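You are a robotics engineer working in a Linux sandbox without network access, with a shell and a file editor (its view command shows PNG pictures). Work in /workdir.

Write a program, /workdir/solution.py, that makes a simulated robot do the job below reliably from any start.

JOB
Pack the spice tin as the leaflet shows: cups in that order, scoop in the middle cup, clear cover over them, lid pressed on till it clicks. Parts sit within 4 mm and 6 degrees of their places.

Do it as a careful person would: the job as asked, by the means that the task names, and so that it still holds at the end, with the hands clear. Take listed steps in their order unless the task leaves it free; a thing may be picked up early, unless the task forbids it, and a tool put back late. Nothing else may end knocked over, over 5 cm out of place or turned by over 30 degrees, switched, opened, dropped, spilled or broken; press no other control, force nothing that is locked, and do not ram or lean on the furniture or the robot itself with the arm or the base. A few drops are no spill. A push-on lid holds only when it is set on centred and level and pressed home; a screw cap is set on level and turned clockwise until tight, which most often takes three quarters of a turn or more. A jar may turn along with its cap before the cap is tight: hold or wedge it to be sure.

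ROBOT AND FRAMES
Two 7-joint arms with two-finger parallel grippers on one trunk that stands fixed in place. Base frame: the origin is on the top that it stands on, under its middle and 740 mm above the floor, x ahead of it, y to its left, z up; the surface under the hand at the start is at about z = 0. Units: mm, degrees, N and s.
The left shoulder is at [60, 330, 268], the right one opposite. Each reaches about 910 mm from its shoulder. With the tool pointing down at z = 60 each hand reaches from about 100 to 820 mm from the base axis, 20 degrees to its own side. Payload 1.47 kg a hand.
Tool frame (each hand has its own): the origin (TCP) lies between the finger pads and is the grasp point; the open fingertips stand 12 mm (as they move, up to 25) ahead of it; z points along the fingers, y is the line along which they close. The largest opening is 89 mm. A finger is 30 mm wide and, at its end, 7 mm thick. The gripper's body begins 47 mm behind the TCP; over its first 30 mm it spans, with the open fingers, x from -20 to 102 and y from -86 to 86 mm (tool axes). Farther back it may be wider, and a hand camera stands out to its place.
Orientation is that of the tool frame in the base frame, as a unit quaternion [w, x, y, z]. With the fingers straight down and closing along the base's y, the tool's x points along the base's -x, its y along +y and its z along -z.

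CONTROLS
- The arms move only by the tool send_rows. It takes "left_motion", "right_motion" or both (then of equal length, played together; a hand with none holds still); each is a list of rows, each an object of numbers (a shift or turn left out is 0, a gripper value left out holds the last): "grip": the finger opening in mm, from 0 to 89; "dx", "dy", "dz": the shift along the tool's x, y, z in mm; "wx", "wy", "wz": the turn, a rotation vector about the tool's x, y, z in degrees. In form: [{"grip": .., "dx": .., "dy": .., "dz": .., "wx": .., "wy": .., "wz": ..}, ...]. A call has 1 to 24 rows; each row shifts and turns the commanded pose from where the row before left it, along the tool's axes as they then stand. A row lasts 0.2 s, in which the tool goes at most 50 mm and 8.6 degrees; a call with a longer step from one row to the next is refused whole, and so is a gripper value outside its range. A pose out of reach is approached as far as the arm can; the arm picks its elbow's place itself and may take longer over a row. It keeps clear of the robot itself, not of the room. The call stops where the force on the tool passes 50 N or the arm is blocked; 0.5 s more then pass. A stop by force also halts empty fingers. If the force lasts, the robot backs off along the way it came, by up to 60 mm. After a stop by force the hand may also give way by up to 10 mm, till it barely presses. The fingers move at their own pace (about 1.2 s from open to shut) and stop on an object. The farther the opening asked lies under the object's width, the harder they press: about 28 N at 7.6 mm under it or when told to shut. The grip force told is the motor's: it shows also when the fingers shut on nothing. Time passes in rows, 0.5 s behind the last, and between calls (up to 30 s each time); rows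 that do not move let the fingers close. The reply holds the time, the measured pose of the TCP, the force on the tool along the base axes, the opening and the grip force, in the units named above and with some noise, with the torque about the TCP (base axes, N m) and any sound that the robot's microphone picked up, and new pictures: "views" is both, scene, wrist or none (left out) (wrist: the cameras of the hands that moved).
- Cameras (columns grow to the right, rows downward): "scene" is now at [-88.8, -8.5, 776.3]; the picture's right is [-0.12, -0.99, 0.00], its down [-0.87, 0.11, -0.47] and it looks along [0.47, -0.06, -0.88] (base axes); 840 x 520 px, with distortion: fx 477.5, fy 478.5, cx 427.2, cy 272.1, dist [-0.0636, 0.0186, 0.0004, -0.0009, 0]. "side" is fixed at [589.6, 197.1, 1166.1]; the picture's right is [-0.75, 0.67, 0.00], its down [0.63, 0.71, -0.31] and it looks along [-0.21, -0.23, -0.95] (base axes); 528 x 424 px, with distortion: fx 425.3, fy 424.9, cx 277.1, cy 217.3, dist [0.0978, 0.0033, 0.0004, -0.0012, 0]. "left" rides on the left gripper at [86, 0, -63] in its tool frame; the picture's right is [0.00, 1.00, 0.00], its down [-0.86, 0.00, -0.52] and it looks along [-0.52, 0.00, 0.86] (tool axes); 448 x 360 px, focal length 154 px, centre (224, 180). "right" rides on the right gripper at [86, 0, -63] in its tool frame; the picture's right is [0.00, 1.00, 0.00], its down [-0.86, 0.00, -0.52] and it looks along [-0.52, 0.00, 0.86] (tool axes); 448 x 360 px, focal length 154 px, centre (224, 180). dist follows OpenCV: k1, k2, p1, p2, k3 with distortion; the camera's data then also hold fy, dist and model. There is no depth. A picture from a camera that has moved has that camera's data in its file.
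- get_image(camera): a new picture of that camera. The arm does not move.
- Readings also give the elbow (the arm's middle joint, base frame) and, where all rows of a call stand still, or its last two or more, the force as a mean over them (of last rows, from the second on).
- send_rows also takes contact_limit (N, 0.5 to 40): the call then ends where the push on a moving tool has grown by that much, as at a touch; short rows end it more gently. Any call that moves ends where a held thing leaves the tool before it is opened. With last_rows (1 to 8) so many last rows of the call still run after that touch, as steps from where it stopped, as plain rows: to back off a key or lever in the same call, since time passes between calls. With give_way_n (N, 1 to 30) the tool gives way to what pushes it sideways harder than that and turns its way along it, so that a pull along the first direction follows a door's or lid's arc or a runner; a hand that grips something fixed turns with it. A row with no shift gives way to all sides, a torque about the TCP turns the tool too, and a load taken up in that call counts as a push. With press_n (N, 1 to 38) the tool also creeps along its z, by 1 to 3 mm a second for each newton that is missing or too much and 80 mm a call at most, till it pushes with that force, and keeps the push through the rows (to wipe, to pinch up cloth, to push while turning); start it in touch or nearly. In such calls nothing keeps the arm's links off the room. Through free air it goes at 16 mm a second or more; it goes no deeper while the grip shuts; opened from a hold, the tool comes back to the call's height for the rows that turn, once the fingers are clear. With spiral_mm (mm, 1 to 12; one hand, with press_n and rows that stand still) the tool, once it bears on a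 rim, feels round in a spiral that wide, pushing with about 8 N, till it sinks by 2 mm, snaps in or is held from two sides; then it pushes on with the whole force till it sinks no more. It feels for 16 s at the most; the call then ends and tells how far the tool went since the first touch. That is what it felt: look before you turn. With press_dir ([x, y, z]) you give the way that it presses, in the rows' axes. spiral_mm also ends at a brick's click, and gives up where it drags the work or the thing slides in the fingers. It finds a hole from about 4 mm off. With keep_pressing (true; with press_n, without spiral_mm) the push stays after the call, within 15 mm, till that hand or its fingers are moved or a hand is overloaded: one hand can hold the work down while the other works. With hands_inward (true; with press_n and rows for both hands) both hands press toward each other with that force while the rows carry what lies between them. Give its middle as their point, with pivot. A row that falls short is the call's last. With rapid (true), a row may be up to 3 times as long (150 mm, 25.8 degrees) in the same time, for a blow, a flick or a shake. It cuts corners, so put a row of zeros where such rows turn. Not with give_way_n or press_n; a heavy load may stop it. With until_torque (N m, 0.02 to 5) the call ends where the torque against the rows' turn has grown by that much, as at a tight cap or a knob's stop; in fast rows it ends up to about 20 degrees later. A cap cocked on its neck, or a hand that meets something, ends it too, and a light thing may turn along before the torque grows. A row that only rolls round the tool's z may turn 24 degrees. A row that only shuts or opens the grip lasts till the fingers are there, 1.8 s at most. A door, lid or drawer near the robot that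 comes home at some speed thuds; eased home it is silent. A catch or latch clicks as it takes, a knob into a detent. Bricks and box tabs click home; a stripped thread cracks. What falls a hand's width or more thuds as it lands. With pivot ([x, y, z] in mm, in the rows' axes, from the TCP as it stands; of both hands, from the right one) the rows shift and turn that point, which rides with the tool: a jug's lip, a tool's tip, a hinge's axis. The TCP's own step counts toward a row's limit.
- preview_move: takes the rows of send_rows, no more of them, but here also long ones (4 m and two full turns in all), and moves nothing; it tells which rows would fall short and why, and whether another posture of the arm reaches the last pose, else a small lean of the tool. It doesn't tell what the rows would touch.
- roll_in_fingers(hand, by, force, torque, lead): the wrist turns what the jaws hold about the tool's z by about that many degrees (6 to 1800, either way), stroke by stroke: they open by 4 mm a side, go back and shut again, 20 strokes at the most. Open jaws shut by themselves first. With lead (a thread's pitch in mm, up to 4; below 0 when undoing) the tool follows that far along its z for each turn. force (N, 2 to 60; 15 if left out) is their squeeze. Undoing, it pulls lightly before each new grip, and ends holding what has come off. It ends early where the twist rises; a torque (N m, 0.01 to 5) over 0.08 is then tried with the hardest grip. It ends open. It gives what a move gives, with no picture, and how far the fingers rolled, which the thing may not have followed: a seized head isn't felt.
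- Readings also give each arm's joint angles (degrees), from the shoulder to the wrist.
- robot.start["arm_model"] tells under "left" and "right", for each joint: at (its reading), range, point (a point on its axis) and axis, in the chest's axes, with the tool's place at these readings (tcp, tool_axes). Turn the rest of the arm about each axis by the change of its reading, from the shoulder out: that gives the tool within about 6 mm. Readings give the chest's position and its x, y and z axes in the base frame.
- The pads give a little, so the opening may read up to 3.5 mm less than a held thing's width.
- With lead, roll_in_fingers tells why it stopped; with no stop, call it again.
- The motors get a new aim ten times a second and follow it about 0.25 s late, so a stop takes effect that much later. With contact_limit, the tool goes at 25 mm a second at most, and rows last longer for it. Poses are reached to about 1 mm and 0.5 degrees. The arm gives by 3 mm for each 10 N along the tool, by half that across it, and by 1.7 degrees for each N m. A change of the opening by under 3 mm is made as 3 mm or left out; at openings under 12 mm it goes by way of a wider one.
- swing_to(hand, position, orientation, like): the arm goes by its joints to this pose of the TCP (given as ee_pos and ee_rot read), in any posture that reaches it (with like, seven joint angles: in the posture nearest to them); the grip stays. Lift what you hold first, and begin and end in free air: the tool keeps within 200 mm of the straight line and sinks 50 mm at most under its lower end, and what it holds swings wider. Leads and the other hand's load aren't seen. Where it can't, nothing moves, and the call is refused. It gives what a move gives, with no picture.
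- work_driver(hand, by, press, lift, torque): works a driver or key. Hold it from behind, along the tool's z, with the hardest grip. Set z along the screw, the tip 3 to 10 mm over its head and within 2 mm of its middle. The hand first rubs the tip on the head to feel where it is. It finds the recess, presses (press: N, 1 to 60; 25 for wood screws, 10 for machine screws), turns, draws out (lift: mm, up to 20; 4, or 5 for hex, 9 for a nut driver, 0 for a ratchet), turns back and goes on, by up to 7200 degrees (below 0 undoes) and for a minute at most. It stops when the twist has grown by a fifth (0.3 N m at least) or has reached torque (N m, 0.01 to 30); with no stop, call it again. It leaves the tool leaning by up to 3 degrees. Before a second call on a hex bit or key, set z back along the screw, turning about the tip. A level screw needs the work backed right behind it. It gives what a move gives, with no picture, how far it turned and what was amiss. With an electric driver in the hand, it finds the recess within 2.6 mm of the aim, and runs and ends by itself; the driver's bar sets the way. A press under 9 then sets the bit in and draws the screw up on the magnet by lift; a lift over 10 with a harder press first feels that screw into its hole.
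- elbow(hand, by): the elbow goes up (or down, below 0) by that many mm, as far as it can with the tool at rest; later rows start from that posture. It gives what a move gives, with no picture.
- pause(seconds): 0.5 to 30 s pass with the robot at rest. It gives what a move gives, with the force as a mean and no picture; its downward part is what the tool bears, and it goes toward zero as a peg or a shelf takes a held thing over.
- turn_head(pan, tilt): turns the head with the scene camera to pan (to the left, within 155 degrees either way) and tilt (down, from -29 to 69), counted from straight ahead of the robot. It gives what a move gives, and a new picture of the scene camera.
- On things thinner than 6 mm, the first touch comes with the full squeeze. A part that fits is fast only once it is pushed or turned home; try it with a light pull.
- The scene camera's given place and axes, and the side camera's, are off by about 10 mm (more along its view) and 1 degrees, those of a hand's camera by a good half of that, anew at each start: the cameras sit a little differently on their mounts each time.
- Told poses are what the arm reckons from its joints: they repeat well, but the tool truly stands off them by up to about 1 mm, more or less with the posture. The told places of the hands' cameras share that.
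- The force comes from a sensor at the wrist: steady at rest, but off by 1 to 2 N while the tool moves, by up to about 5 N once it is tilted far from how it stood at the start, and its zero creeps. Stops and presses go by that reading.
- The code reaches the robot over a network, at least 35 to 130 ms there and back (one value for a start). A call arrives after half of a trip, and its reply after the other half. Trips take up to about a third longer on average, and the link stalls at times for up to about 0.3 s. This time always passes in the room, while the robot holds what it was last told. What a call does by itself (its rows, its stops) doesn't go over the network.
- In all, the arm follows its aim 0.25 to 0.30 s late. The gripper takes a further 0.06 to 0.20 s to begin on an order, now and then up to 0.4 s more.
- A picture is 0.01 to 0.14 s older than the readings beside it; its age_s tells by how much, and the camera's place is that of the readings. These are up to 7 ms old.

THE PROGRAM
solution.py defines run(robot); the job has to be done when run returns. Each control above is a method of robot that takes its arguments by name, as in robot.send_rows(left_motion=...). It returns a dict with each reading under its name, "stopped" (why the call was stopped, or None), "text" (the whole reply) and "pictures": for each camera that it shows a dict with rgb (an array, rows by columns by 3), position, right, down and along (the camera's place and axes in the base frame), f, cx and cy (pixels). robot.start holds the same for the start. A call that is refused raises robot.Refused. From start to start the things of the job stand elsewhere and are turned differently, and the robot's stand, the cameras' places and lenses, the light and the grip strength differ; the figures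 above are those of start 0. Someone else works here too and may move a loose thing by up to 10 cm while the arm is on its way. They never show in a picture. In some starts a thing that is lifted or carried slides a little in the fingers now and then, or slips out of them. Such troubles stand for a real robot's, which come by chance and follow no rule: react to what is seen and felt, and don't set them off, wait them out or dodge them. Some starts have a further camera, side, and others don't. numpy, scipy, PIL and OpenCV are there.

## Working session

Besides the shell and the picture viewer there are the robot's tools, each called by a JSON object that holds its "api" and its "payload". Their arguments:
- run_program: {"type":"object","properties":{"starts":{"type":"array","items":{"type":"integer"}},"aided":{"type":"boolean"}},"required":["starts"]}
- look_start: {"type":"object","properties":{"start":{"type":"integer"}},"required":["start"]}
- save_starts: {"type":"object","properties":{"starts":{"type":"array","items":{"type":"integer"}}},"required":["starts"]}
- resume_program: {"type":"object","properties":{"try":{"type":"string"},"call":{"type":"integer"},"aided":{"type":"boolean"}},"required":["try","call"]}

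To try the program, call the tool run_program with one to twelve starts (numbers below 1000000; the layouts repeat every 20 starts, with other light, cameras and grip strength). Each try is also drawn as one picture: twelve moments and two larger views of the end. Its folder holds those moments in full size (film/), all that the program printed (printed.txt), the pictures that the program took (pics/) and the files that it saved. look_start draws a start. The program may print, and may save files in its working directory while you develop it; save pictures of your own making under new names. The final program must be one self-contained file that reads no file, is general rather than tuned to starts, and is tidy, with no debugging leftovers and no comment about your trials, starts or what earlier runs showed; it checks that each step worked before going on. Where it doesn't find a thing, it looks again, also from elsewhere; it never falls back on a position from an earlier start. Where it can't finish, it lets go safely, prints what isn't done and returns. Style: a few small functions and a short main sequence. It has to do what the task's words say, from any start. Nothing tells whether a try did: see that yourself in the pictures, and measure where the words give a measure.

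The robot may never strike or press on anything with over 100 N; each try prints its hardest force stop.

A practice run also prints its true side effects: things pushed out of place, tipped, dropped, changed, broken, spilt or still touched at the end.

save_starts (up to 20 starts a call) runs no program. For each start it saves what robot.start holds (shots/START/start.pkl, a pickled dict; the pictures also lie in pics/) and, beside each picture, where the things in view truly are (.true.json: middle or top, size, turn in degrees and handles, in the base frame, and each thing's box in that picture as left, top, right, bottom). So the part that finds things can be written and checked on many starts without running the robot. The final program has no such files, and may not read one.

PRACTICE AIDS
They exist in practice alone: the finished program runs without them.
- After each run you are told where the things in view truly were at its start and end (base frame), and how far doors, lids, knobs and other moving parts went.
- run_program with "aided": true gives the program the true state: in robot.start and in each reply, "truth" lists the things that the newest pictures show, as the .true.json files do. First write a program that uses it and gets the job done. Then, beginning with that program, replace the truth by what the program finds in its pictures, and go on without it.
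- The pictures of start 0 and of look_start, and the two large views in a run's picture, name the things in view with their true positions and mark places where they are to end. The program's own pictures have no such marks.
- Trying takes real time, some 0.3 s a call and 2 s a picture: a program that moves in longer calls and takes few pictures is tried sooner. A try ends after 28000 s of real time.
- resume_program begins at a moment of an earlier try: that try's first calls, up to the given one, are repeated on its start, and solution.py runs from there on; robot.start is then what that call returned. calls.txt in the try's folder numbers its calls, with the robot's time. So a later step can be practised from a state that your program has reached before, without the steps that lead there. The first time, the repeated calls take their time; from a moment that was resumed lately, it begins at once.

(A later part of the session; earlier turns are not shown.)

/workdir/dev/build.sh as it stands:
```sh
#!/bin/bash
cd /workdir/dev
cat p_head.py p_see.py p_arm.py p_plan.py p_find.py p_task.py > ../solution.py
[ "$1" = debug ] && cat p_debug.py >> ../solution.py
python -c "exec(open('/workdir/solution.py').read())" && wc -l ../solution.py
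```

{"api": "run_program", "payload": {"starts": [143,155,156,157,158,159,160,161,162,164,165,166], "aided": true}}

```text
start 143: the program ran to its end; ended at 478 s after 388 calls; force stops 0; side effects: none; picture: runs/070_start143/film.png
truly, at the start (base frame, mm): round spice tin middle [267.0, 1.0, 24.0], turned 91.0 degrees; turmeric cup middle [437.0, 104.0, 20.0], turned 26.0 degrees; chilli powder cup middle [477.0, 330.0, 20.0], turned -57.0 degrees; mustard seed cup middle [465.0, 1.0, 20.0], turned 49.0 degrees; urad dal cup middle [276.0, 298.0, 20.0], turned 17.0 degrees; cumin seed cup middle [221.0, 200.0, 20.0], turned 121.0 degrees; fennel seed cup middle [394.0, 238.0, 20.0], turned 31.0 degrees; red lentil cup middle [228.0, 397.0, 20.0], turned -50.0 degrees; brass spice scoop middle [133.0, -117.0, 6.0], turned 118.0 degrees; clear inner cover middle [450.0, 519.0, 8.0], turned 41.0 degrees; spice tin lid middle [366.0, -328.0, 24.0], turned -164.0 degrees; leaflet middle [641.0, 54.0, 133.0], turned -93.0 degrees
truly, at the end (base frame, mm): round spice tin middle [264.0, -3.0, 24.0], turned 91.0 degrees; turmeric cup middle [264.0, -4.0, 24.0], turned 27.0 degrees; chilli powder cup middle [321.0, -4.0, 24.0], turned -117.0 degrees; mustard seed cup middle [293.0, 45.0, 24.0], turned 49.0 degrees; urad dal cup middle [235.0, 46.0, 24.0], turned 16.0 degrees; cumin seed cup middle [207.0, -2.0, 24.0], turned 122.0 degrees; fennel seed cup middle [236.0, -52.0, 24.0], turned 33.0 degrees; red lentil cup middle [291.0, -54.0, 24.0], turned -111.0 degrees; brass spice scoop middle [264.0, -2.0, 36.0], turned -91.0 degrees; clear inner cover middle [264.0, -4.0, 52.0], turned 40.0 degrees; spice tin lid middle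 [264.0, -3.0, 63.0], turned -163.0 degrees
#388 GOOD len 2.1, fen 1.1, cum 1.1, ura 0.8, mus 1.8, chi 1.1, tur 1.0, sco 1.0 -1deg, cov 1.0, lid 0.0 turn 0
END t 478 cpu 20.7

start 155: the program ran to its end; ended at 588 s after 443 calls; force stops 0; side effects: none; picture: runs/070_start155/film.png
truly, at the start (base frame, mm): round spice tin middle [243.0, 149.0, 24.0], turned 6.0 degrees; turmeric cup middle [473.0, -67.0, 20.0], turned -3.0 degrees; chilli powder cup middle [332.0, 302.0, 20.0], turned -2.0 degrees; mustard seed cup middle [191.0, -20.0, 20.0], turned -8.0 degrees; urad dal cup middle [409.0, 177.0, 20.0], turned 11.0 degrees; cumin seed cup middle [369.0, -61.0, 20.0], turned 87.0 degrees; fennel seed cup middle [448.0, 65.0, 20.0], turned -133.0 degrees; red lentil cup middle [165.0, 397.0, 20.0], turned 65.0 degrees; brass spice scoop middle [250.0, -190.0, 6.0], turned 19.0 degrees; clear inner cover middle [485.0, 630.0, 8.0], turned -30.0 degrees; spice tin lid middle [422.0, -222.0, 24.0], turned -79.0 degrees; leaflet middle [638.0, 189.0, 133.0], turned -86.0 degrees
truly, at the end (base frame, mm): round spice tin middle [242.0, 148.0, 24.0], turned 6.0 degrees; turmeric cup middle [243.0, 148.0, 24.0], turned -2.0 degrees; chilli powder cup middle [299.0, 148.0, 24.0], turned -62.0 degrees; mustard seed cup middle [270.0, 199.0, 24.0], turned -9.0 degrees; urad dal cup middle [214.0, 197.0, 24.0], turned 13.0 degrees; cumin seed cup middle [185.0, 149.0, 24.0], turned 117.0 degrees; fennel seed cup middle [214.0, 100.0, 24.0], turned -133.0 degrees; red lentil cup middle [270.0, 99.0, 24.0], turned 65.0 degrees; brass spice scoop middle [243.0, 148.0, 36.0], turned -90.0 degrees; clear inner cover middle [243.0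, 149.0, 52.0], turned -29.0 degrees; spice tin lid middle [242.0, 148.0, 63.0], turned -79.0 degrees
#443 GOOD len 1.1, fen 1.9, cum 1.1, ura 1.1, mus 1.4, chi 0.5, tur 1.0, sco 1.0 +0deg, cov 1.4, lid 0.0 turn 0
END t 588 cpu 16.2

start 156: the program ran to its end; ended at 674 s after 552 calls; force stops 0; side effects: none; picture: runs/070_start156/film.png
truly, at the start (base frame, mm): round spice tin middle [341.0, 0.0, 24.0], turned -90.0 degrees; turmeric cup middle [83.0, -84.0, 20.0], turned 62.0 degrees; chilli powder cup middle [273.0, 200.0, 20.0], turned -20.0 degrees; mustard seed cup middle [369.0, -199.0, 20.0], turned -125.0 degrees; urad dal cup middle [159.0, 171.0, 20.0], turned -146.0 degrees; cumin seed cup middle [200.0, -108.0, 20.0], turned -172.0 degrees; fennel seed cup middle [409.0, 144.0, 20.0], turned 20.0 degrees; red lentil cup middle [59.0, 226.0, 20.0], turned 96.0 degrees; brass spice scoop middle [300.0, -300.0, 6.0], turned 116.0 degrees; clear inner cover middle [323.0, 485.0, 8.0], turned -22.0 degrees; spice tin lid middle [321.0, -454.0, 24.0], turned -74.0 degrees; leaflet middle [585.0, 61.0, 133.0], turned -86.0 degrees
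truly, at the end (base frame, mm): round spice tin middle [340.0, -2.0, 24.0], turned -90.0 degrees; turmeric cup middle [339.0, -1.0, 24.0], turned 61.0 degrees; chilli powder cup middle [397.0, -3.0, 24.0], turned -52.0 degrees; mustard seed cup middle [368.0, 49.0, 24.0], turned -123.0 degrees; urad dal cup middle [310.0, 46.0, 24.0], turned -50.0 degrees; cumin seed cup middle [282.0, -3.0, 24.0], turned -174.0 degrees; fennel seed cup middle [311.0, -52.0, 24.0], turned 19.0 degrees; red lentil cup middle [368.0, -52.0, 24.0], turned 81.0 degrees; brass spice scoop middle [340.0, 0.0, 36.0], turned -92.0 degrees; clear inner cover middle [340.0, -2.0, 52.0], turned -21.0 degrees; spice tin lid middle [340.0, -2.0, 63.0], turned -72.0 degrees
#210  urad has left the fingers.
#314  chilli has left the fingers.
nudged [-3.2 -0.8] 0
#456  cover has been moved.
#511  lid has left the fingers.
#552 GOOD len 0.8, fen 0.3, cum 1.1, ura 2.2, mus 1.4, chi 1.1, tur 1.4, sco 2.0 -2deg, cov 0.0, lid 0.0 turn 0
END t 674 cpu 22.6

start 157: the program ran to its end; ended at 741 s after 569 calls; force stops 0; side effects: none; picture: runs/070_start157/film.png
truly, at the start (base frame, mm): round spice tin middle [340.0, 0.0, 24.0], turned -90.0 degrees; turmeric cup middle [287.0, -173.0, 20.0], turned 85.0 degrees; chilli powder cup middle [127.0, 132.0, 20.0], turned 92.0 degrees; mustard seed cup middle [481.0, -151.0, 20.0], turned -113.0 degrees; urad dal cup middle [460.0, 195.0, 20.0], turned 21.0 degrees; cumin seed cup middle [481.0, 33.0, 20.0], turned 76.0 degrees; fennel seed cup middle [120.0, -19.0, 20.0], turned -59.0 degrees; red lentil cup middle [200.0, 285.0, 20.0], turned -92.0 degrees; brass spice scoop middle [465.0, -74.0, 6.0], turned 69.0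 degrees; clear inner cover middle [428.0, 372.0, 8.0], turned -168.0 degrees; spice tin lid middle [333.0, -402.0, 24.0], turned 159.0 degrees; leaflet middle [645.0, 10.0, 133.0], turned -91.0 degrees
truly, at the end (base frame, mm): round spice tin middle [337.0, -2.0, 24.0], turned -90.0 degrees; turmeric cup middle [338.0, -3.0, 24.0], turned 86.0 degrees; chilli powder cup middle [394.0, -2.0, 24.0], turned 92.0 degrees; mustard seed cup middle [365.0, 49.0, 24.0], turned -114.0 degrees; urad dal cup middle [308.0, 47.0, 24.0], turned 18.0 degrees; cumin seed cup middle [281.0, -2.0, 24.0], turned 61.0 degrees; fennel seed cup middle [311.0, -52.0, 24.0], turned -28.0 degrees; red lentil cup middle [367.0, -52.0, 24.0], turned -92.0 degrees; brass spice scoop middle [338.0, -2.0, 36.0], turned -89.0 degrees; clear inner cover middle [338.0, -1.0, 52.0], turned -166.0 degrees; spice tin lid middle [337.0, -2.0, 63.0], turned 159.0 degrees
#326  scoop has been moved.
#344 FIT n5 tilt 0/0 up 0.0 off 1 score 42
#366  scoop has left the fingers.
#384 FIT n5 tilt 90/0 up -0.0 off 95 score 0
#427  fingers have missed the scoop.
#445 FIT n5 tilt 0/0 up 0.0 off 1 score 39
#569 GOOD len 1.3, fen 2.8, cum 1.5, ura 0.8, mus 1.4, chi 0.5, tur 1.4, sco 1.0 +1deg, cov 1.4, lid 0.0 turn 0
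END t 741 cpu 32.6

start 158: the program ran to its end; ended at 589 s after 464 calls; force stops 0; side effects: none; picture: runs/070_start158/film.png
truly, at the start (base frame, mm): round spice tin middle [321.0, -21.0, 24.0], turned -79.0 degrees; turmeric cup middle [150.0, -103.0, 20.0], turned 154.0 degrees; chilli powder cup middle [166.0, 62.0, 20.0], turned 27.0 degrees; mustard seed cup middle [291.0, -218.0, 20.0], turned 61.0 degrees; urad dal cup middle [481.0, 125.0, 20.0], turned -21.0 degrees; cumin seed cup middle [416.0, -197.0, 20.0], turned 73.0 degrees; fennel seed cup middle [364.0, 181.0, 20.0], turned -83.0 degrees; red lentil cup middle [216.0, 204.0, 20.0], turned 21.0 degrees; brass spice scoop middle [505.0, 48.0, 6.0], turned -58.0 degrees; clear inner cover middle [334.0, 452.0, 8.0], turned -179.0 degrees; spice tin lid middle [371.0, -439.0, 24.0], turned -92.0 degrees; leaflet middle [639.0, -15.0, 133.0], turned -89.0 degrees
truly, at the end (base frame, mm): round spice tin middle [316.0, -27.0, 24.0], turned -79.0 degrees; turmeric cup middle [317.0, -28.0, 24.0], turned 157.0 degrees; chilli powder cup middle [373.0, -28.0, 24.0], turned -18.0 degrees; mustard seed cup middle [345.0, 24.0, 24.0], turned 60.0 degrees; urad dal cup middle [286.0, 21.0, 24.0], turned -21.0 degrees; cumin seed cup middle [259.0, -27.0, 24.0], turned 75.0 degrees; fennel seed cup middle [287.0, -76.0, 24.0], turned -88.0 degrees; red lentil cup middle [345.0, -79.0, 24.0], turned 12.0 degrees; brass spice scoop middle [316.0, -26.0, 36.0], turned -89.0 degrees; clear inner cover middle [317.0, -28.0, 52.0], turned -179.0 degrees; spice tin lid middle [316.0, -27.0, 63.0], turned -92.0 degrees
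#77  lentil has left the fingers.
#387  cover has left the fingers.
#464 GOOD len 2.2, fen 0.8, cum 0.5, ura 2.2, mus 1.2, chi 1.1, tur 1.4, sco 1.0 +1deg, cov 1.4, lid 0.0 turn 0
END t 589 cpu 18.9

start 159: the program ran to its end; ended at 592 s after 478 calls; force stops 0; side effects: none; picture: runs/070_start159/film.png
truly, at the start (base frame, mm): round spice tin middle [334.0, 197.0, 24.0], turned -2.0 degrees; turmeric cup middle [129.0, 38.0, 20.0], turned 107.0 degrees; chilli powder cup middle [282.0, 336.0, 20.0], turned 89.0 degrees; mustard seed cup middle [334.0, -65.0, 20.0], turned -30.0 degrees; urad dal cup middle [205.0, 351.0, 20.0], turned 94.0 degrees; cumin seed cup middle [168.0, 226.0, 20.0], turned -90.0 degrees; fennel seed cup middle [144.0, 508.0, 20.0], turned -55.0 degrees; red lentil cup middle [409.0, 359.0, 20.0], turned -116.0 degrees; brass spice scoop middle [205.0, -166.0, 6.0], turned 1.0 degrees; clear inner cover middle [443.0, 609.0, 8.0], turned -29.0 degrees; spice tin lid middle [614.0, -117.0, 24.0], turned -30.0 degrees; leaflet middle [620.0, 242.0, 133.0], turned -95.0 degrees
truly, at the end (base frame, mm): round spice tin middle [333.0, 196.0, 24.0], turned -2.0 degrees; turmeric cup middle [333.0, 196.0, 24.0], turned 109.0 degrees; chilli powder cup middle [390.0, 195.0, 24.0], turned 1.0 degrees; mustard seed cup middle [361.0, 244.0, 24.0], turned -30.0 degrees; urad dal cup middle [304.0, 245.0, 24.0], turned 115.0 degrees; cumin seed cup middle [276.0, 196.0, 24.0], turned -89.0 degrees; fennel seed cup middle [303.0, 147.0, 24.0], turned -57.0 degrees; red lentil cup middle [361.0, 147.0, 24.0], turned -116.0 degrees; brass spice scoop middle [333.0, 195.0, 36.0], turned -88.0 degrees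; clear inner cover middle [333.0, 196.0, 52.0], turned -28.0 degrees; spice tin lid middle [333.0, 196.0, 63.0], turned -32.0 degrees
#196  urad has left the fingers.
nudged [ 1.6 -1.9] 0
#478 GOOD len 1.1, fen 1.5, cum 0.5, ura 0.8, mus 1.9, chi 1.1, tur 0.0, sco 1.0 +2deg, cov 0.0, lid 0.0 turn 0
END t 592 cpu 17.4

start 160: the program ran to its end; ended at 587 s after 462 calls; force stops 0; side effects: none; picture: runs/070_start160/film.png
truly, at the start (base frame, mm): round spice tin middle [366.0, -75.0, 24.0], turned -102.0 degrees; turmeric cup middle [183.0, -229.0, 20.0], turned -16.0 degrees; chilli powder cup middle [129.0, -114.0, 20.0], turned -146.0 degrees; mustard seed cup middle [171.0, -409.0, 20.0], turned 69.0 degrees; urad dal cup middle [343.0, 134.0, 20.0], turned 117.0 degrees; cumin seed cup middle [322.0, -301.0, 20.0], turned -79.0 degrees; fennel seed cup middle [154.0, 257.0, 20.0], turned 45.0 degrees; red lentil cup middle [432.0, 103.0, 20.0], turned -178.0 degrees; brass spice scoop middle [555.0, -297.0, 6.0], turned -157.0 degrees; clear inner cover middle [483.0, 371.0, 8.0], turned -44.0 degrees; spice tin lid middle [432.0, -475.0, 24.0], turned -20.0 degrees; leaflet middle [623.0, -42.0, 133.0], turned -81.0 degrees
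truly, at the end (base frame, mm): round spice tin middle [360.0, -78.0, 24.0], turned -102.0 degrees; turmeric cup middle [360.0, -77.0, 24.0], turned -16.0 degrees; chilli powder cup middle [416.0, -78.0, 24.0], turned -147.0 degrees; mustard seed cup middle [389.0, -29.0, 24.0], turned 67.0 degrees; urad dal cup middle [332.0, -28.0, 24.0], turned 121.0 degrees; cumin seed cup middle [304.0, -79.0, 24.0], turned -75.0 degrees; fennel seed cup middle [331.0, -128.0, 24.0], turned 43.0 degrees; red lentil cup middle [389.0, -129.0, 24.0], turned -178.0 degrees; brass spice scoop middle [359.0, -77.0, 36.0], turned -89.0 degrees; clear inner cover middle [360.0, -78.0, 52.0], turned -41.0 degrees; spice tin lid middle [360.0, -78.0, 63.0], turned -20.0 degrees
#462 GOOD len 1.2, fen 0.3, cum 1.8, ura 0.8, mus 0.8, chi 1.5, tur 1.0, sco 1.4 +1deg, cov 0.0, lid 0.0 turn 0
END t 587 cpu 15.1

start 161: the program ran to its end; ended at 659 s after 512 calls; force stops 0; side effects: none; picture: runs/070_start161/film.png
truly, at the start (base frame, mm): round spice tin middle [374.0, 82.0, 24.0], turned -78.0 degrees; turmeric cup middle [249.0, -82.0, 20.0], turned -117.0 degrees; chilli powder cup middle [312.0, 287.0, 20.0], turned -72.0 degrees; mustard seed cup middle [212.0, 90.0, 20.0], turned 42.0 degrees; urad dal cup middle [470.0, 318.0, 20.0], turned 80.0 degrees; cumin seed cup middle [412.0, -80.0, 20.0], turned 163.0 degrees; fennel seed cup middle [119.0, 184.0, 20.0], turned 42.0 degrees; red lentil cup middle [205.0, 364.0, 20.0], turned -72.0 degrees; brass spice scoop middle [269.0, -170.0, 6.0], turned 148.0 degrees; clear inner cover middle [408.0, 606.0, 8.0], turned -21.0 degrees; spice tin lid middle [497.0, -353.0, 24.0], turned -130.0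 degrees; leaflet middle [645.0, 98.0, 133.0], turned -89.0 degrees
truly, at the end (base frame, mm): round spice tin middle [423.0, 64.0, 24.0], turned -78.0 degrees; turmeric cup middle [423.0, 63.0, 24.0], turned -115.0 degrees; chilli powder cup middle [481.0, 63.0, 24.0], turned -129.0 degrees; mustard seed cup middle [451.0, 113.0, 24.0], turned 40.0 degrees; urad dal cup middle [394.0, 113.0, 24.0], turned 80.0 degrees; cumin seed cup middle [365.0, 64.0, 24.0], turned -124.0 degrees; fennel seed cup middle [394.0, 14.0, 24.0], turned 40.0 degrees; red lentil cup middle [450.0, 14.0, 24.0], turned -72.0 degrees; brass spice scoop middle [421.0, 63.0, 36.0], turned -90.0 degrees; clear inner cover middle [423.0, 64.0, 52.0], turned -19.0 degrees; spice tin lid middle [423.0, 64.0, 63.0], turned -127.0 degrees
#436  lid does not click; the cover may ride on the rim.
#512 GOOD len 1.8, fen 0.3, cum 0.5, ura 0.8, mus 1.1, chi 1.1, tur 1.0, sco 2.2 +0deg, cov 0.0, lid 0.0 turn 0
END t 659 cpu 17.9

start 162: the program ran to its end; ended at 525 s after 435 calls; force stops 0; side effects: none; picture: runs/070_start162/film.png
truly, at the start (base frame, mm): round spice tin middle [340.0, 200.0, 24.0], turned -90.0 degrees; turmeric cup middle [477.0, 6.0, 20.0], turned -129.0 degrees; chilli powder cup middle [142.0, 497.0, 20.0], turned 6.0 degrees; mustard seed cup middle [308.0, 58.0, 20.0], turned 173.0 degrees; urad dal cup middle [223.0, 359.0, 20.0], turned -26.0 degrees; cumin seed cup middle [495.0, 153.0, 20.0], turned 86.0 degrees; fennel seed cup middle [388.0, 428.0, 20.0], turned -58.0 degrees; red lentil cup middle [504.0, 497.0, 20.0], turned 1.0 degrees; brass spice scoop middle [378.0, -23.0, 6.0], turned 101.0 degrees; clear inner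 cover middle [448.0, 675.0, 8.0], turned -160.0 degrees; spice tin lid middle [376.0, -274.0, 24.0], turned -51.0 degrees; leaflet middle [655.0, 217.0, 133.0], turned -91.0 degrees
truly, at the end (base frame, mm): round spice tin middle [340.0, 196.0, 24.0], turned -91.0 degrees; turmeric cup middle [337.0, 197.0, 24.0], turned -143.0 degrees; chilli powder cup middle [398.0, 197.0, 24.0], turned 4.0 degrees; mustard seed cup middle [369.0, 246.0, 24.0], turned 172.0 degrees; urad dal cup middle [310.0, 248.0, 24.0], turned -28.0 degrees; cumin seed cup middle [280.0, 197.0, 24.0], turned 53.0 degrees; fennel seed cup middle [310.0, 145.0, 24.0], turned -59.0 degrees; red lentil cup middle [369.0, 146.0, 24.0], turned 0.0 degrees; brass spice scoop middle [341.0, 196.0, 36.0], turned -93.0 degrees; clear inner cover middle [341.0, 196.0, 52.0], turned -157.0 degrees; spice tin lid middle [340.0, 196.0, 63.0], turned -51.0 degrees
nudged [-0.8 -0.5] -16
#435 GOOD len 0.3, fen 1.7, cum 2.7, ura 2.5, mus 0.3, chi 1.1, tur 3.2, sco 1.0 -3deg, cov 1.0, lid 0.0 turn 0
END t 525 cpu 15.5

start 164: the program ran to its end; ended at 533 s after 418 calls; force stops 0; side effects: none; picture: runs/070_start164/film.png
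truly, at the start (base frame, mm): round spice tin middle [215.0, 41.0, 24.0], turned -92.0 degrees; turmeric cup middle [451.0, -85.0, 20.0], turned 52.0 degrees; chilli powder cup middle [433.0, 328.0, 20.0], turned 159.0 degrees; mustard seed cup middle [228.0, -125.0, 20.0], turned 37.0 degrees; urad dal cup middle [199.0, 252.0, 20.0], turned -21.0 degrees; cumin seed cup middle [395.0, 117.0, 20.0], turned -154.0 degrees; fennel seed cup middle [327.0, 227.0, 20.0], turned 3.0 degrees; red lentil cup middle [366.0, 20.0, 20.0], turned -128.0 degrees; brass spice scoop middle [379.0, -82.0, 6.0], turned 116.0 degrees; clear inner cover middle [239.0, 496.0, 8.0], turned -165.0 degrees; spice tin lid middle [493.0, -368.0, 24.0], turned -154.0 degrees; leaflet middle [627.0, 134.0, 133.0], turned -83.0 degrees
truly, at the end (base frame, mm): round spice tin middle [213.0, 39.0, 24.0], turned -92.0 degrees; turmeric cup middle [212.0, 38.0, 24.0], turned 49.0 degrees; chilli powder cup middle [270.0, 39.0, 24.0], turned 101.0 degrees; mustard seed cup middle [241.0, 90.0, 24.0], turned 35.0 degrees; urad dal cup middle [183.0, 89.0, 24.0], turned -23.0 degrees; cumin seed cup middle [154.0, 39.0, 24.0], turned -154.0 degrees; fennel seed cup middle [183.0, -12.0, 24.0], turned 11.0 degrees; red lentil cup middle [241.0, -13.0, 24.0], turned -142.0 degrees; brass spice scoop middle [211.0, 37.0, 36.0], turned -93.0 degrees; clear inner cover middle [213.0, 40.0, 52.0], turned -163.0 degrees; spice tin lid middle [213.0, 39.0, 63.0], turned -153.0 degrees
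nudged [-0.6  3. ] -1
#418 GOOD len 2.3, fen 1.7, cum 1.5, ura 1.3, mus 1.4, chi 0.5, tur 1.4, sco 2.8 -3deg, cov 1.0, lid 0.0 turn 0
END t 532 cpu 16.7

start 165: the program ran to its end; ended at 664 s after 542 calls; force stops 0; side effects: none; picture: runs/070_start165/film.png
truly, at the start (base frame, mm): round spice tin middle [332.0, 115.0, 24.0], turned -99.0 degrees; turmeric cup middle [123.0, 83.0, 20.0], turned -82.0 degrees; chilli powder cup middle [280.0, 335.0, 20.0], turned 100.0 degrees; mustard seed cup middle [304.0, -94.0, 20.0], turned -94.0 degrees; urad dal cup middle [136.0, 174.0, 20.0], turned 162.0 degrees; cumin seed cup middle [386.0, -117.0, 20.0], turned -75.0 degrees; fennel seed cup middle [487.0, 159.0, 20.0], turned -118.0 degrees; red lentil cup middle [435.0, 288.0, 20.0], turned 153.0 degrees; brass spice scoop middle [242.0, -162.0, 6.0], turned 129.0 degrees; clear inner cover middle [349.0, 543.0, 8.0], turned -64.0 degrees; spice tin lid middle [292.0, -314.0, 24.0], turned -10.0 degrees; leaflet middle [648.0, 133.0, 133.0], turned -90.0 degrees
truly, at the end (base frame, mm): round spice tin middle [331.0, 114.0, 24.0], turned -99.0 degrees; turmeric cup middle [332.0, 115.0, 24.0], turned -37.0 degrees; chilli powder cup middle [390.0, 113.0, 24.0], turned 41.0 degrees; mustard seed cup middle [359.0, 165.0, 24.0], turned -95.0 degrees; urad dal cup middle [303.0, 165.0, 24.0], turned 58.0 degrees; cumin seed cup middle [274.0, 114.0, 24.0], turned -103.0 degrees; fennel seed cup middle [302.0, 63.0, 24.0], turned -120.0 degrees; red lentil cup middle [361.0, 65.0, 24.0], turned 170.0 degrees; brass spice scoop middle [331.0, 116.0, 36.0], turned -88.0 degrees; clear inner cover middle [330.0, 115.0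, 52.0], turned -63.0 degrees; spice tin lid middle [331.0, 114.0, 63.0], turned -10.0 degrees
#122  cumin has been moved.
#210  urad has left the fingers.
#314  chilli has left the fingers.
#542 GOOD len 1.5, fen 1.2, cum 0.5, ura 1.4, mus 1.4, chi 1.8, tur 1.4, sco 2.0 +2deg, cov 1.4, lid 0.0 turn 0
END t 664 cpu 24.7

start 166: the program ran to its end; ended at 607 s after 493 calls; force stops 0; side effects: none; picture: runs/070_start166/film.png
truly, at the start (base frame, mm): round spice tin middle [384.0, 35.0, 24.0], turned 16.0 degrees; turmeric cup middle [172.0, -38.0, 20.0], turned -26.0 degrees; chilli powder cup middle [277.0, 492.0, 20.0], turned 30.0 degrees; mustard seed cup middle [230.0, 66.0, 20.0], turned -177.0 degrees; urad dal cup middle [456.0, 318.0, 20.0], turned -64.0 degrees; cumin seed cup middle [272.0, -153.0, 20.0], turned 140.0 degrees; fennel seed cup middle [362.0, 360.0, 20.0], turned 24.0 degrees; red lentil cup middle [162.0, 279.0, 20.0], turned -82.0 degrees; brass spice scoop middle [156.0, -255.0, 6.0], turned 64.0 degrees; clear inner cover middle [494.0, 565.0, 8.0], turned -160.0 degrees; spice tin lid middle [492.0, -286.0, 24.0], turned 163.0 degrees; leaflet middle [633.0, 116.0, 133.0], turned -88.0 degrees
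truly, at the end (base frame, mm): round spice tin middle [383.0, 34.0, 24.0], turned 16.0 degrees; turmeric cup middle [383.0, 32.0, 24.0], turned -24.0 degrees; chilli powder cup middle [440.0, 34.0, 24.0], turned -78.0 degrees; mustard seed cup middle [412.0, 83.0, 24.0], turned -146.0 degrees; urad dal cup middle [355.0, 82.0, 24.0], turned -62.0 degrees; cumin seed cup middle [326.0, 33.0, 24.0], turned 140.0 degrees; fennel seed cup middle [355.0, -17.0, 24.0], turned 24.0 degrees; red lentil cup middle [414.0, -17.0, 24.0], turned -86.0 degrees; brass spice scoop middle [382.0, 34.0, 36.0], turned -91.0 degrees; clear inner cover middle [384.0, 34.0, 52.0], turned -157.0 degrees; spice tin lid middle [383.0, 34.0, 63.0], turned 163.0 degrees
#409  lid does not click; the cover may ride on the rim.
#493 GOOD len 2.6, fen 1.4, cum 1.1, ura 1.9, mus 0.8, chi 0.5, tur 2.0, sco 1.0 -1deg, cov 1.0, lid 0.0 turn 0
END t 606 cpu 15.7
```

```bash
cd /workdir; grep -n -E "sight scoop|STRAIGHT|FALLEN" runs/070_start143/notes.txt | cut -c1-170; grep -n -B2 "TRUTH moved round" runs/070_start161/notes.txt | cut -c1-170 | head -14; grep -n -E "TRUTH moved|PRINT|SEARCH" runs/070_start157/notes.txt | cut -c1-150 | tail -14; cd dev && ./build.sh && cmp ../solution.py final_candidate2.py && md5sum ../solution.py; grep -n -i -E "truth|debug|open\(|pickle|trial|run [0-9]|start [0-9]" ../solution.py; grep -n "#" ../solution.py | cut -c1-150
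```

```text
224: 323.6 #271 sight scoop True [ 137.9 -125.8    0.   118.1] err [ 0.7 -0.9  0.   0.1] tilt 0
227: 325.7 #275 sight scoop True [ 138.3 -125.2    0.   118.9] err [ 1.1 -0.3  0.   0.9] tilt 0
229: 327.2 #277 sight scoop True [ 138.3 -125.     0.   119.1] err [ 1.1 -0.1  0.   1.1] tilt 0
250: 359.7 #302 FALLEN scoop False [266.1  10.1  30.  -90. ] [266.2  10.   30.  -91. ] 0
251: 359.7 #302 sight scoop False [266.1  10.1  30.  -90. ] err [-0.1  0.1  0.   1. ] tilt 0 off place [0.1 0.1 0.  0. ]
254: 369.9 #308 STRAIGHT 1.3 1.7 err [-0.6  1.6  0.  -0.3]
8-  27.3 #17   follow left [380.6  77.1 175.  -59.6   0. ]  miss [ 0.6  0.  -0.2] 88.7
9-  30.0 #20   follow left [354.8 120.5 140.   -9.6   0. ]  miss [-0.2 -0.6  0.3] 88.7
10:  32.7 #23 TRUTH moved round spice tin [374.0, 82.0, 24.0] [424.0, 65.0, 24.0] -78.0 -78.0
5:  12.9 #8 SEARCH {'tin': 12}
26:  70.2 #55 SEARCH {'lentil': 10, 'fennel': 15, 'cumin': 11, 'urad': 9, 'mustard': 20, 'chilli': 12, 'turmeric': 18, 'scoop': 20, 'cover': 2, 'lid':
253: 432.5 #325 TRUTH moved brass spice scoop [465.0, -74.0, 6.0] [435.0, -131.0, 6.0] 69.0 97.0
255: 432.5 #326 TRUTH moved brass spice scoop [435.0, -131.0, 6.0] [432.0, -138.0, 6.0] 97.0 98.0
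257: 432.5 #326 PRINT Trying again, as the scoop has been moved.
265: 453.9 #344 PRINT FIT n5 tilt 0/0 up 0.0 off 1 score 42
284: 478.7 #366 PRINT Trying again, as the scoop has left the fingers.
292: 499.1 #384 PRINT FIT n5 tilt 90/0 up -0.0 off 95 score 0
331: 560.0 #427 PRINT Trying again, as the fingers have missed the scoop.
339: 582.2 #445 PRINT FIT n5 tilt 0/0 up 0.0 off 1 score 39
424: 713.3 #548 TRUTH moved round spice tin [340.0, 0.0, 24.0] [337.0, -2.0, 24.0] -90.0 -90.0
439: 741.0 #569 PRINT GOOD len 1.3, fen 2.8, cum 1.5, ura 0.8, mus 1.4, chi 0.5, tur 1.4, sco 1.0 +1deg, cov 1.4, lid 0.0 turn 0
1271 ../solution.py
9943faa3445cafd3a00a47919bc07515  ../solution.py
16:# The leaflet's cups in their order, each with its heading from the middle of the tin.
22:# seat and carry: the height of the foot when packed and on the way;
23:# fall: how far over its seat a part is let go, where the fingers have no room to go with it
29:# The fingertips go along the thing's heading, aside between the fingers and up from its spot, at one of these turns.
30:# They let go by the steps of release, rising a little after each, as there is more room higher up.
70:# ---- Seeing ----
150:# A shade is red less green, blue less green and green, each counted from the table's, and its spread.
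158:# patches: shades on the thing; around: where bare table shows; edges: its sharpest outlines by their contrast,
159:# which is taken over gap to either side; enough: the score that they have to reach
265:# ---- Seeing parts that have fallen over ----
267:# A cup's outline runs along the near half of one end, a flank, the other end, a flank and the far half of the first.
325:# Patches of like size that make up the scoop's surface, each with its normal, from the middle of the bowl.
361:# ---- Moving an arm ----
381:# offset and turn: the held part's spot, counted from the hand's pose; origin: the pose in which it was taken
496:# ---- What is known of the table ----
539:# ---- Planning ways and grips ----
677:# over: the pose that the part is carried to; packs: whether that is over the tin or over a free spot
725:            # Leaning fingers that are not centred on the scoop's bowl would pass over it.
750:            # Leaning straight outward would stretch the wrist till it flips.
781:# ---- Finding things ----
986:# ---- Taking and placing ----
1132:# ---- Putting things right ----
1215:# ---- The job ----
```

{"api": "run_program", "payload": {"starts": [167,168,169,170,171,172,173,174,175,176]}}

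```text
start 167: the program ran to its end; ended at 614 s after 458 calls; force stops 0; side effects: none; picture: runs/071_start167/film.png
truly, at the start (base frame, mm): round spice tin middle [332.0, 82.0, 24.0], turned -85.0 degrees; turmeric cup middle [484.0, 45.0, 20.0], turned -36.0 degrees; chilli powder cup middle [228.0, 226.0, 20.0], turned -82.0 degrees; mustard seed cup middle [182.0, -212.0, 20.0], turned -144.0 degrees; urad dal cup middle [169.0, 6.0, 20.0], turned -93.0 degrees; cumin seed cup middle [389.0, -81.0, 20.0], turned 159.0 degrees; fennel seed cup middle [454.0, 325.0, 20.0], turned 77.0 degrees; red lentil cup middle [275.0, 381.0, 20.0], turned -37.0 degrees; brass spice scoop middle [250.0, -235.0, 6.0], turned -84.0 degrees; clear inner cover middle [476.0, 504.0, 8.0], turned 145.0 degrees; spice tin lid middle [507.0, -319.0, 24.0], turned 77.0 degrees; leaflet middle [639.0, 100.0, 133.0], turned -90.0 degrees
truly, at the end (base frame, mm): round spice tin middle [331.0, 80.0, 24.0], turned -86.0 degrees; turmeric cup middle [330.0, 80.0, 24.0], turned -37.0 degrees; chilli powder cup middle [388.0, 80.0, 24.0], turned -129.0 degrees; mustard seed cup middle [358.0, 131.0, 24.0], turned -146.0 degrees; urad dal cup middle [303.0, 129.0, 24.0], turned -92.0 degrees; cumin seed cup middle [272.0, 81.0, 24.0], turned 157.0 degrees; fennel seed cup middle [302.0, 32.0, 24.0], turned 77.0 degrees; red lentil cup middle [360.0, 31.0, 24.0], turned -37.0 degrees; brass spice scoop middle [329.0, 79.0, 36.0], turned -91.0 degrees; clear inner cover middle [330.0, 82.0, 52.0], turned 146.0 degrees; spice tin lid middle [331.0, 80.0, 63.0], turned 76.0 degrees

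start 168: the program ran to its end; ended at 930 s after 697 calls; force stops 0; side effects: none; picture: runs/071_start168/film.png
truly, at the start (base frame, mm): round spice tin middle [211.0, 93.0, 24.0], turned 1.0 degrees; turmeric cup middle [443.0, -119.0, 20.0], turned 75.0 degrees; chilli powder cup middle [59.0, 213.0, 20.0], turned -155.0 degrees; mustard seed cup middle [375.0, 20.0, 20.0], turned -144.0 degrees; urad dal cup middle [487.0, 299.0, 20.0], turned 155.0 degrees; cumin seed cup middle [382.0, 126.0, 20.0], turned 136.0 degrees; fennel seed cup middle [312.0, 283.0, 20.0], turned 168.0 degrees; brass spice scoop middle [182.0, -152.0, 6.0], turned -25.0 degrees; clear inner cover middle [521.0, 454.0, 8.0], turned 83.0 degrees; spice tin lid middle [420.0, -326.0, 24.0], turned 146.0 degrees; leaflet middle [646.0, 80.0, 133.0], turned -89.0 degrees
truly, at the end (base frame, mm): round spice tin middle [209.0, 92.0, 24.0], turned 1.0 degrees; turmeric cup middle [210.0, 92.0, 24.0], turned 77.0 degrees; chilli powder cup middle [267.0, 92.0, 24.0], turned -140.0 degrees; mustard seed cup middle [236.0, 141.0, 24.0], turned -147.0 degrees; urad dal cup middle [181.0, 141.0, 24.0], turned 153.0 degrees; cumin seed cup middle [152.0, 90.0, 24.0], turned 135.0 degrees; fennel seed cup middle [181.0, 42.0, 24.0], turned 166.0 degrees; red lentil cup middle [238.0, 41.0, 24.0], turned 12.0 degrees; brass spice scoop middle [209.0, 91.0, 36.0], turned -88.0 degrees; clear inner cover middle [209.0, 93.0, 52.0], turned 86.0 degrees; spice tin lid middle [209.0, 92.0, 63.0], turned 146.0 degrees
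Trying again, as the scoop has left the fingers.
Trying again, as the fingers have missed the scoop.

start 169: the program ran to its end; ended at 556 s after 421 calls; force stops 0; side effects: none; picture: runs/071_start169/film.png
truly, at the start (base frame, mm): round spice tin middle [340.0, 50.0, 24.0], turned -90.0 degrees; turmeric cup middle [426.0, 199.0, 20.0], turned -13.0 degrees; chilli powder cup middle [197.0, 453.0, 20.0], turned -116.0 degrees; mustard seed cup middle [425.0, -161.0, 20.0], turned -137.0 degrees; urad dal cup middle [103.0, 76.0, 20.0], turned -132.0 degrees; cumin seed cup middle [189.0, -30.0, 20.0], turned -137.0 degrees; fennel seed cup middle [287.0, -124.0, 20.0], turned 17.0 degrees; red lentil cup middle [234.0, 193.0, 20.0], turned 153.0 degrees; brass spice scoop middle [414.0, -81.0, 6.0], turned 126.0 degrees; clear inner cover middle [461.0, 408.0, 8.0], turned -151.0 degrees; spice tin lid middle [400.0, -348.0, 24.0], turned -80.0 degrees; leaflet middle [639.0, 52.0, 133.0], turned -89.0 degrees
truly, at the end (base frame, mm): round spice tin middle [339.0, 48.0, 24.0], turned -90.0 degrees; turmeric cup middle [338.0, 47.0, 24.0], turned -11.0 degrees; chilli powder cup middle [395.0, 48.0, 24.0], turned 169.0 degrees; mustard seed cup middle [366.0, 99.0, 24.0], turned -137.0 degrees; urad dal cup middle [310.0, 96.0, 24.0], turned 170.0 degrees; cumin seed cup middle [283.0, 48.0, 24.0], turned -137.0 degrees; fennel seed cup middle [310.0, -1.0, 24.0], turned 16.0 degrees; red lentil cup middle [366.0, -1.0, 24.0], turned -163.0 degrees; brass spice scoop middle [339.0, 47.0, 36.0], turned -88.0 degrees; clear inner cover middle [340.0, 48.0, 52.0], turned -150.0 degrees; spice tin lid middle [339.0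, 48.0, 63.0], turned -81.0 degrees

start 170: the program ran to its end; ended at 548 s after 452 calls; force stops 0; side effects: none; picture: runs/071_start170/film.png
truly, at the start (base frame, mm): round spice tin middle [324.0, -58.0, 24.0], turned -82.0 degrees; turmeric cup middle [133.0, -131.0, 20.0], turned -154.0 degrees; chilli powder cup middle [147.0, -34.0, 20.0], turned 49.0 degrees; mustard seed cup middle [273.0, -307.0, 20.0], turned 43.0 degrees; urad dal cup middle [85.0, 83.0, 20.0], turned -4.0 degrees; cumin seed cup middle [407.0, -260.0, 20.0], turned 173.0 degrees; fennel seed cup middle [237.0, 180.0, 20.0], turned 48.0 degrees; red lentil cup middle [23.0, 213.0, 20.0], turned 49.0 degrees; brass spice scoop middle [165.0, -316.0, 6.0], turned 160.0 degrees; clear inner cover middle [342.0, 384.0, 8.0], turned -129.0 degrees; spice tin lid middle [407.0, -525.0, 24.0], turned -140.0 degrees; leaflet middle [573.0, -63.0, 133.0], turned -93.0 degrees
truly, at the end (base frame, mm): round spice tin middle [321.0, -60.0, 24.0], turned -82.0 degrees; turmeric cup middle [320.0, -59.0, 24.0], turned -156.0 degrees; chilli powder cup middle [378.0, -59.0, 24.0], turned 102.0 degrees; mustard seed cup middle [349.0, -11.0, 24.0], turned 30.0 degrees; urad dal cup middle [292.0, -9.0, 24.0], turned -80.0 degrees; cumin seed cup middle [263.0, -61.0, 24.0], turned -142.0 degrees; fennel seed cup middle [290.0, -110.0, 24.0], turned 50.0 degrees; red lentil cup middle [349.0, -110.0, 24.0], turned 50.0 degrees; brass spice scoop middle [320.0, -60.0, 36.0], turned -90.0 degrees; clear inner cover middle [321.0, -60.0, 52.0], turned -128.0 degrees; spice tin lid middle [321.0, -60.0, 63.0], turned -140.0 degrees

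start 171: the program ran to its end; ended at 644 s after 501 calls; force stops 0; side effects: none; picture: runs/071_start171/film.png
truly, at the start (base frame, mm): round spice tin middle [289.0, 55.0, 24.0], turned -87.0 degrees; turmeric cup middle [126.0, -86.0, 20.0], turned 67.0 degrees; chilli powder cup middle [135.0, 123.0, 20.0], turned 114.0 degrees; mustard seed cup middle [190.0, -209.0, 20.0], turned -155.0 degrees; urad dal cup middle [44.0, 193.0, 20.0], turned -83.0 degrees; cumin seed cup middle [262.0, -364.0, 20.0], turned -59.0 degrees; fennel seed cup middle [443.0, 200.0, 20.0], turned -105.0 degrees; red lentil cup middle [264.0, 328.0, 20.0], turned -153.0 degrees; brass spice scoop middle [310.0, -83.0, 6.0], turned -78.0 degrees; clear inner cover middle [377.0, 470.0, 8.0], turned 0.0 degrees; spice tin lid middle [508.0, -295.0, 24.0], turned -100.0 degrees; leaflet middle [603.0, 76.0, 133.0], turned -90.0 degrees
truly, at the end (base frame, mm): round spice tin middle [287.0, 54.0, 24.0], turned -87.0 degrees; turmeric cup middle [287.0, 53.0, 24.0], turned 66.0 degrees; chilli powder cup middle [346.0, 54.0, 24.0], turned 114.0 degrees; mustard seed cup middle [315.0, 105.0, 24.0], turned -155.0 degrees; urad dal cup middle [258.0, 104.0, 24.0], turned -86.0 degrees; cumin seed cup middle [230.0, 54.0, 24.0], turned -52.0 degrees; fennel seed cup middle [258.0, 5.0, 24.0], turned -104.0 degrees; red lentil cup middle [316.0, 4.0, 24.0], turned -154.0 degrees; brass spice scoop middle [286.0, 53.0, 36.0], turned -90.0 degrees; clear inner cover middle [287.0, 55.0, 52.0], turned 0.0 degrees; spice tin lid middle [287.0, 54.0, 63.0], turned -100.0 degrees
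Trying again, as the cumin has been moved.

start 172: the program ran to its end; ended at 625 s after 482 calls; force stops 0; side effects: none; picture: runs/071_start172/film.png
truly, at the start (base frame, mm): round spice tin middle [339.0, 8.0, 24.0], turned -86.0 degrees; turmeric cup middle [177.0, 69.0, 20.0], turned -70.0 degrees; chilli powder cup middle [368.0, 231.0, 20.0], turned -123.0 degrees; mustard seed cup middle [168.0, -43.0, 20.0], turned 91.0 degrees; urad dal cup middle [333.0, 343.0, 20.0], turned -147.0 degrees; cumin seed cup middle [383.0, -157.0, 20.0], turned -12.0 degrees; fennel seed cup middle [216.0, 181.0, 20.0], turned -121.0 degrees; red lentil cup middle [247.0, 265.0, 20.0], turned 91.0 degrees; brass spice scoop middle [248.0, -274.0, 6.0], turned 121.0 degrees; clear inner cover middle [402.0, 518.0, 8.0], turned 106.0 degrees; spice tin lid middle [396.0, -364.0, 24.0], turned 93.0 degrees; leaflet middle [653.0, -38.0, 133.0], turned -89.0 degrees
truly, at the end (base frame, mm): round spice tin middle [337.0, 6.0, 24.0], turned -86.0 degrees; turmeric cup middle [336.0, 7.0, 24.0], turned -82.0 degrees; chilli powder cup middle [394.0, 7.0, 24.0], turned -175.0 degrees; mustard seed cup middle [367.0, 57.0, 24.0], turned 87.0 degrees; urad dal cup middle [309.0, 56.0, 24.0], turned -147.0 degrees; cumin seed cup middle [280.0, 6.0, 24.0], turned -12.0 degrees; fennel seed cup middle [307.0, -43.0, 24.0], turned -117.0 degrees; red lentil cup middle [366.0, -45.0, 24.0], turned 69.0 degrees; brass spice scoop middle [336.0, 8.0, 36.0], turned -89.0 degrees; clear inner cover middle [337.0, 7.0, 52.0], turned 108.0 degrees; spice tin lid middle [337.0, 6.0, 63.0], turned 93.0 degrees
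Trying again, as the chilli has left the fingers.

start 173: the program ran to its end; ended at 607 s after 461 calls; force stops 0; side effects: none; picture: runs/071_start173/film.png
truly, at the start (base frame, mm): round spice tin middle [387.0, 59.0, 24.0], turned 13.0 degrees; turmeric cup middle [128.0, 26.0, 20.0], turned 133.0 degrees; chilli powder cup middle [283.0, 305.0, 20.0], turned -82.0 degrees; mustard seed cup middle [425.0, -256.0, 20.0], turned 22.0 degrees; urad dal cup middle [119.0, 241.0, 20.0], turned 163.0 degrees; cumin seed cup middle [113.0, -172.0, 20.0], turned -161.0 degrees; fennel seed cup middle [490.0, 273.0, 20.0], turned 152.0 degrees; red lentil cup middle [209.0, 136.0, 20.0], turned 120.0 degrees; brass spice scoop middle [189.0, -170.0, 6.0], turned 25.0 degrees; clear inner cover middle [380.0, 501.0, 8.0], turned -126.0 degrees; spice tin lid middle [352.0, -471.0, 24.0], turned -98.0 degrees; leaflet middle [646.0, -25.0, 133.0], turned -88.0 degrees
truly, at the end (base frame, mm): round spice tin middle [386.0, 59.0, 24.0], turned 13.0 degrees; turmeric cup middle [386.0, 58.0, 24.0], turned 134.0 degrees; chilli powder cup middle [443.0, 58.0, 24.0], turned -141.0 degrees; mustard seed cup middle [414.0, 109.0, 24.0], turned 23.0 degrees; urad dal cup middle [358.0, 108.0, 24.0], turned 145.0 degrees; cumin seed cup middle [330.0, 59.0, 24.0], turned -159.0 degrees; fennel seed cup middle [357.0, 9.0, 24.0], turned 152.0 degrees; red lentil cup middle [416.0, 9.0, 24.0], turned -180.0 degrees; brass spice scoop middle [387.0, 60.0, 36.0], turned -91.0 degrees; clear inner cover middle [387.0, 60.0, 52.0], turned -125.0 degrees; spice tin lid middle [386.0, 59.0, 63.0], turned -98.0 degrees

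start 174: the program ran to its end; ended at 588 s after 479 calls; force stops 0; side effects: none; picture: runs/071_start174/film.png
truly, at the start (base frame, mm): round spice tin middle [353.0, -220.0, 24.0], turned -88.0 degrees; turmeric cup middle [411.0, -383.0, 20.0], turned 25.0 degrees; chilli powder cup middle [468.0, -17.0, 20.0], turned -97.0 degrees; mustard seed cup middle [299.0, -406.0, 20.0], turned -177.0 degrees; urad dal cup middle [183.0, -80.0, 20.0], turned 140.0 degrees; cumin seed cup middle [141.0, -174.0, 20.0], turned 1.0 degrees; fennel seed cup middle [343.0, -42.0, 20.0], turned -153.0 degrees; red lentil cup middle [345.0, 139.0, 20.0], turned -43.0 degrees; brass spice scoop middle [267.0, -565.0, 6.0], turned 180.0 degrees; clear inner cover middle [197.0, 149.0, 8.0], turned -177.0 degrees; spice tin lid middle [483.0, -641.0, 24.0], turned -60.0 degrees; leaflet middle [636.0, -121.0, 133.0], turned -85.0 degrees
truly, at the end (base frame, mm): round spice tin middle [350.0, -221.0, 24.0], turned -89.0 degrees; turmeric cup middle [352.0, -221.0, 24.0], turned 26.0 degrees; chilli powder cup middle [408.0, -221.0, 24.0], turned -67.0 degrees; mustard seed cup middle [378.0, -172.0, 24.0], turned -175.0 degrees; urad dal cup middle [322.0, -172.0, 24.0], turned 121.0 degrees; cumin seed cup middle [294.0, -221.0, 24.0], turned 48.0 degrees; fennel seed cup middle [321.0, -269.0, 24.0], turned -151.0 degrees; red lentil cup middle [379.0, -271.0, 24.0], turned -38.0 degrees; brass spice scoop middle [351.0, -222.0, 36.0], turned -90.0 degrees; clear inner cover middle [351.0, -220.0, 52.0], turned -176.0 degrees; spice tin lid middle [350.0, -221.0, 63.0], turned -60.0 degrees
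Trying again, as the lentil has been moved.
Trying again, as the left hand did not get through.

start 175: the program ran to its end; ended at 858 s after 642 calls; force stops 0; side effects: none; picture: runs/071_start175/film.png
truly, at the start (base frame, mm): round spice tin middle [243.0, 149.0, 24.0], turned 6.0 degrees; turmeric cup middle [473.0, -67.0, 20.0], turned -3.0 degrees; chilli powder cup middle [332.0, 302.0, 20.0], turned -2.0 degrees; mustard seed cup middle [191.0, -20.0, 20.0], turned -8.0 degrees; urad dal cup middle [409.0, 177.0, 20.0], turned 11.0 degrees; cumin seed cup middle [369.0, -61.0, 20.0], turned 87.0 degrees; fennel seed cup middle [448.0, 65.0, 20.0], turned -133.0 degrees; red lentil cup middle [165.0, 397.0, 20.0], turned 65.0 degrees; brass spice scoop middle [250.0, -190.0, 6.0], turned 19.0 degrees; clear inner cover middle [485.0, 630.0, 8.0], turned -30.0 degrees; spice tin lid middle [422.0, -222.0, 24.0], turned -79.0 degrees; leaflet middle [638.0, 189.0, 133.0], turned -86.0 degrees
truly, at the end (base frame, mm): round spice tin middle [243.0, 148.0, 24.0], turned 6.0 degrees; turmeric cup middle [243.0, 147.0, 24.0], turned -4.0 degrees; chilli powder cup middle [300.0, 148.0, 24.0], turned -60.0 degrees; mustard seed cup middle [271.0, 200.0, 24.0], turned -13.0 degrees; urad dal cup middle [215.0, 197.0, 24.0], turned 13.0 degrees; cumin seed cup middle [186.0, 147.0, 24.0], turned 86.0 degrees; fennel seed cup middle [213.0, 98.0, 24.0], turned -133.0 degrees; red lentil cup middle [272.0, 99.0, 24.0], turned 64.0 degrees; brass spice scoop middle [244.0, 147.0, 36.0], turned -91.0 degrees; clear inner cover middle [244.0, 148.0, 52.0], turned -29.0 degrees; spice tin lid middle [243.0, 148.0, 63.0],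 turned -79.0 degrees
Trying again, as the mustard has left the fingers.
Trying again, as the scoop has left the fingers.
Trying again, as the scoop has left the fingers.

start 176: the program ran to its end; ended at 557 s after 440 calls; force stops 0; side effects: none; picture: runs/071_start176/film.png
truly, at the start (base frame, mm): round spice tin middle [341.0, 0.0, 24.0], turned -90.0 degrees; turmeric cup middle [83.0, -84.0, 20.0], turned 62.0 degrees; chilli powder cup middle [273.0, 200.0, 20.0], turned -20.0 degrees; mustard seed cup middle [369.0, -199.0, 20.0], turned -125.0 degrees; urad dal cup middle [159.0, 171.0, 20.0], turned -146.0 degrees; cumin seed cup middle [200.0, -108.0, 20.0], turned -172.0 degrees; fennel seed cup middle [409.0, 144.0, 20.0], turned 20.0 degrees; red lentil cup middle [59.0, 226.0, 20.0], turned 96.0 degrees; brass spice scoop middle [299.0, -300.0, 6.0], turned 116.0 degrees; clear inner cover middle [323.0, 485.0, 8.0], turned -22.0 degrees; spice tin lid middle [321.0, -454.0, 24.0], turned -74.0 degrees; leaflet middle [585.0, 61.0, 133.0], turned -86.0 degrees
truly, at the end (base frame, mm): round spice tin middle [340.0, -2.0, 24.0], turned -90.0 degrees; turmeric cup middle [341.0, -3.0, 24.0], turned 61.0 degrees; chilli powder cup middle [397.0, -1.0, 24.0], turned -52.0 degrees; mustard seed cup middle [369.0, 49.0, 24.0], turned -122.0 degrees; urad dal cup middle [311.0, 47.0, 24.0], turned -145.0 degrees; cumin seed cup middle [283.0, -3.0, 24.0], turned -173.0 degrees; fennel seed cup middle [311.0, -51.0, 24.0], turned 19.0 degrees; red lentil cup middle [369.0, -52.0, 24.0], turned 81.0 degrees; brass spice scoop middle [339.0, -4.0, 36.0], turned -92.0 degrees; clear inner cover middle [339.0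, -1.0, 52.0], turned -20.0 degrees; spice tin lid middle [340.0, -2.0, 63.0], turned -74.0 degrees
```

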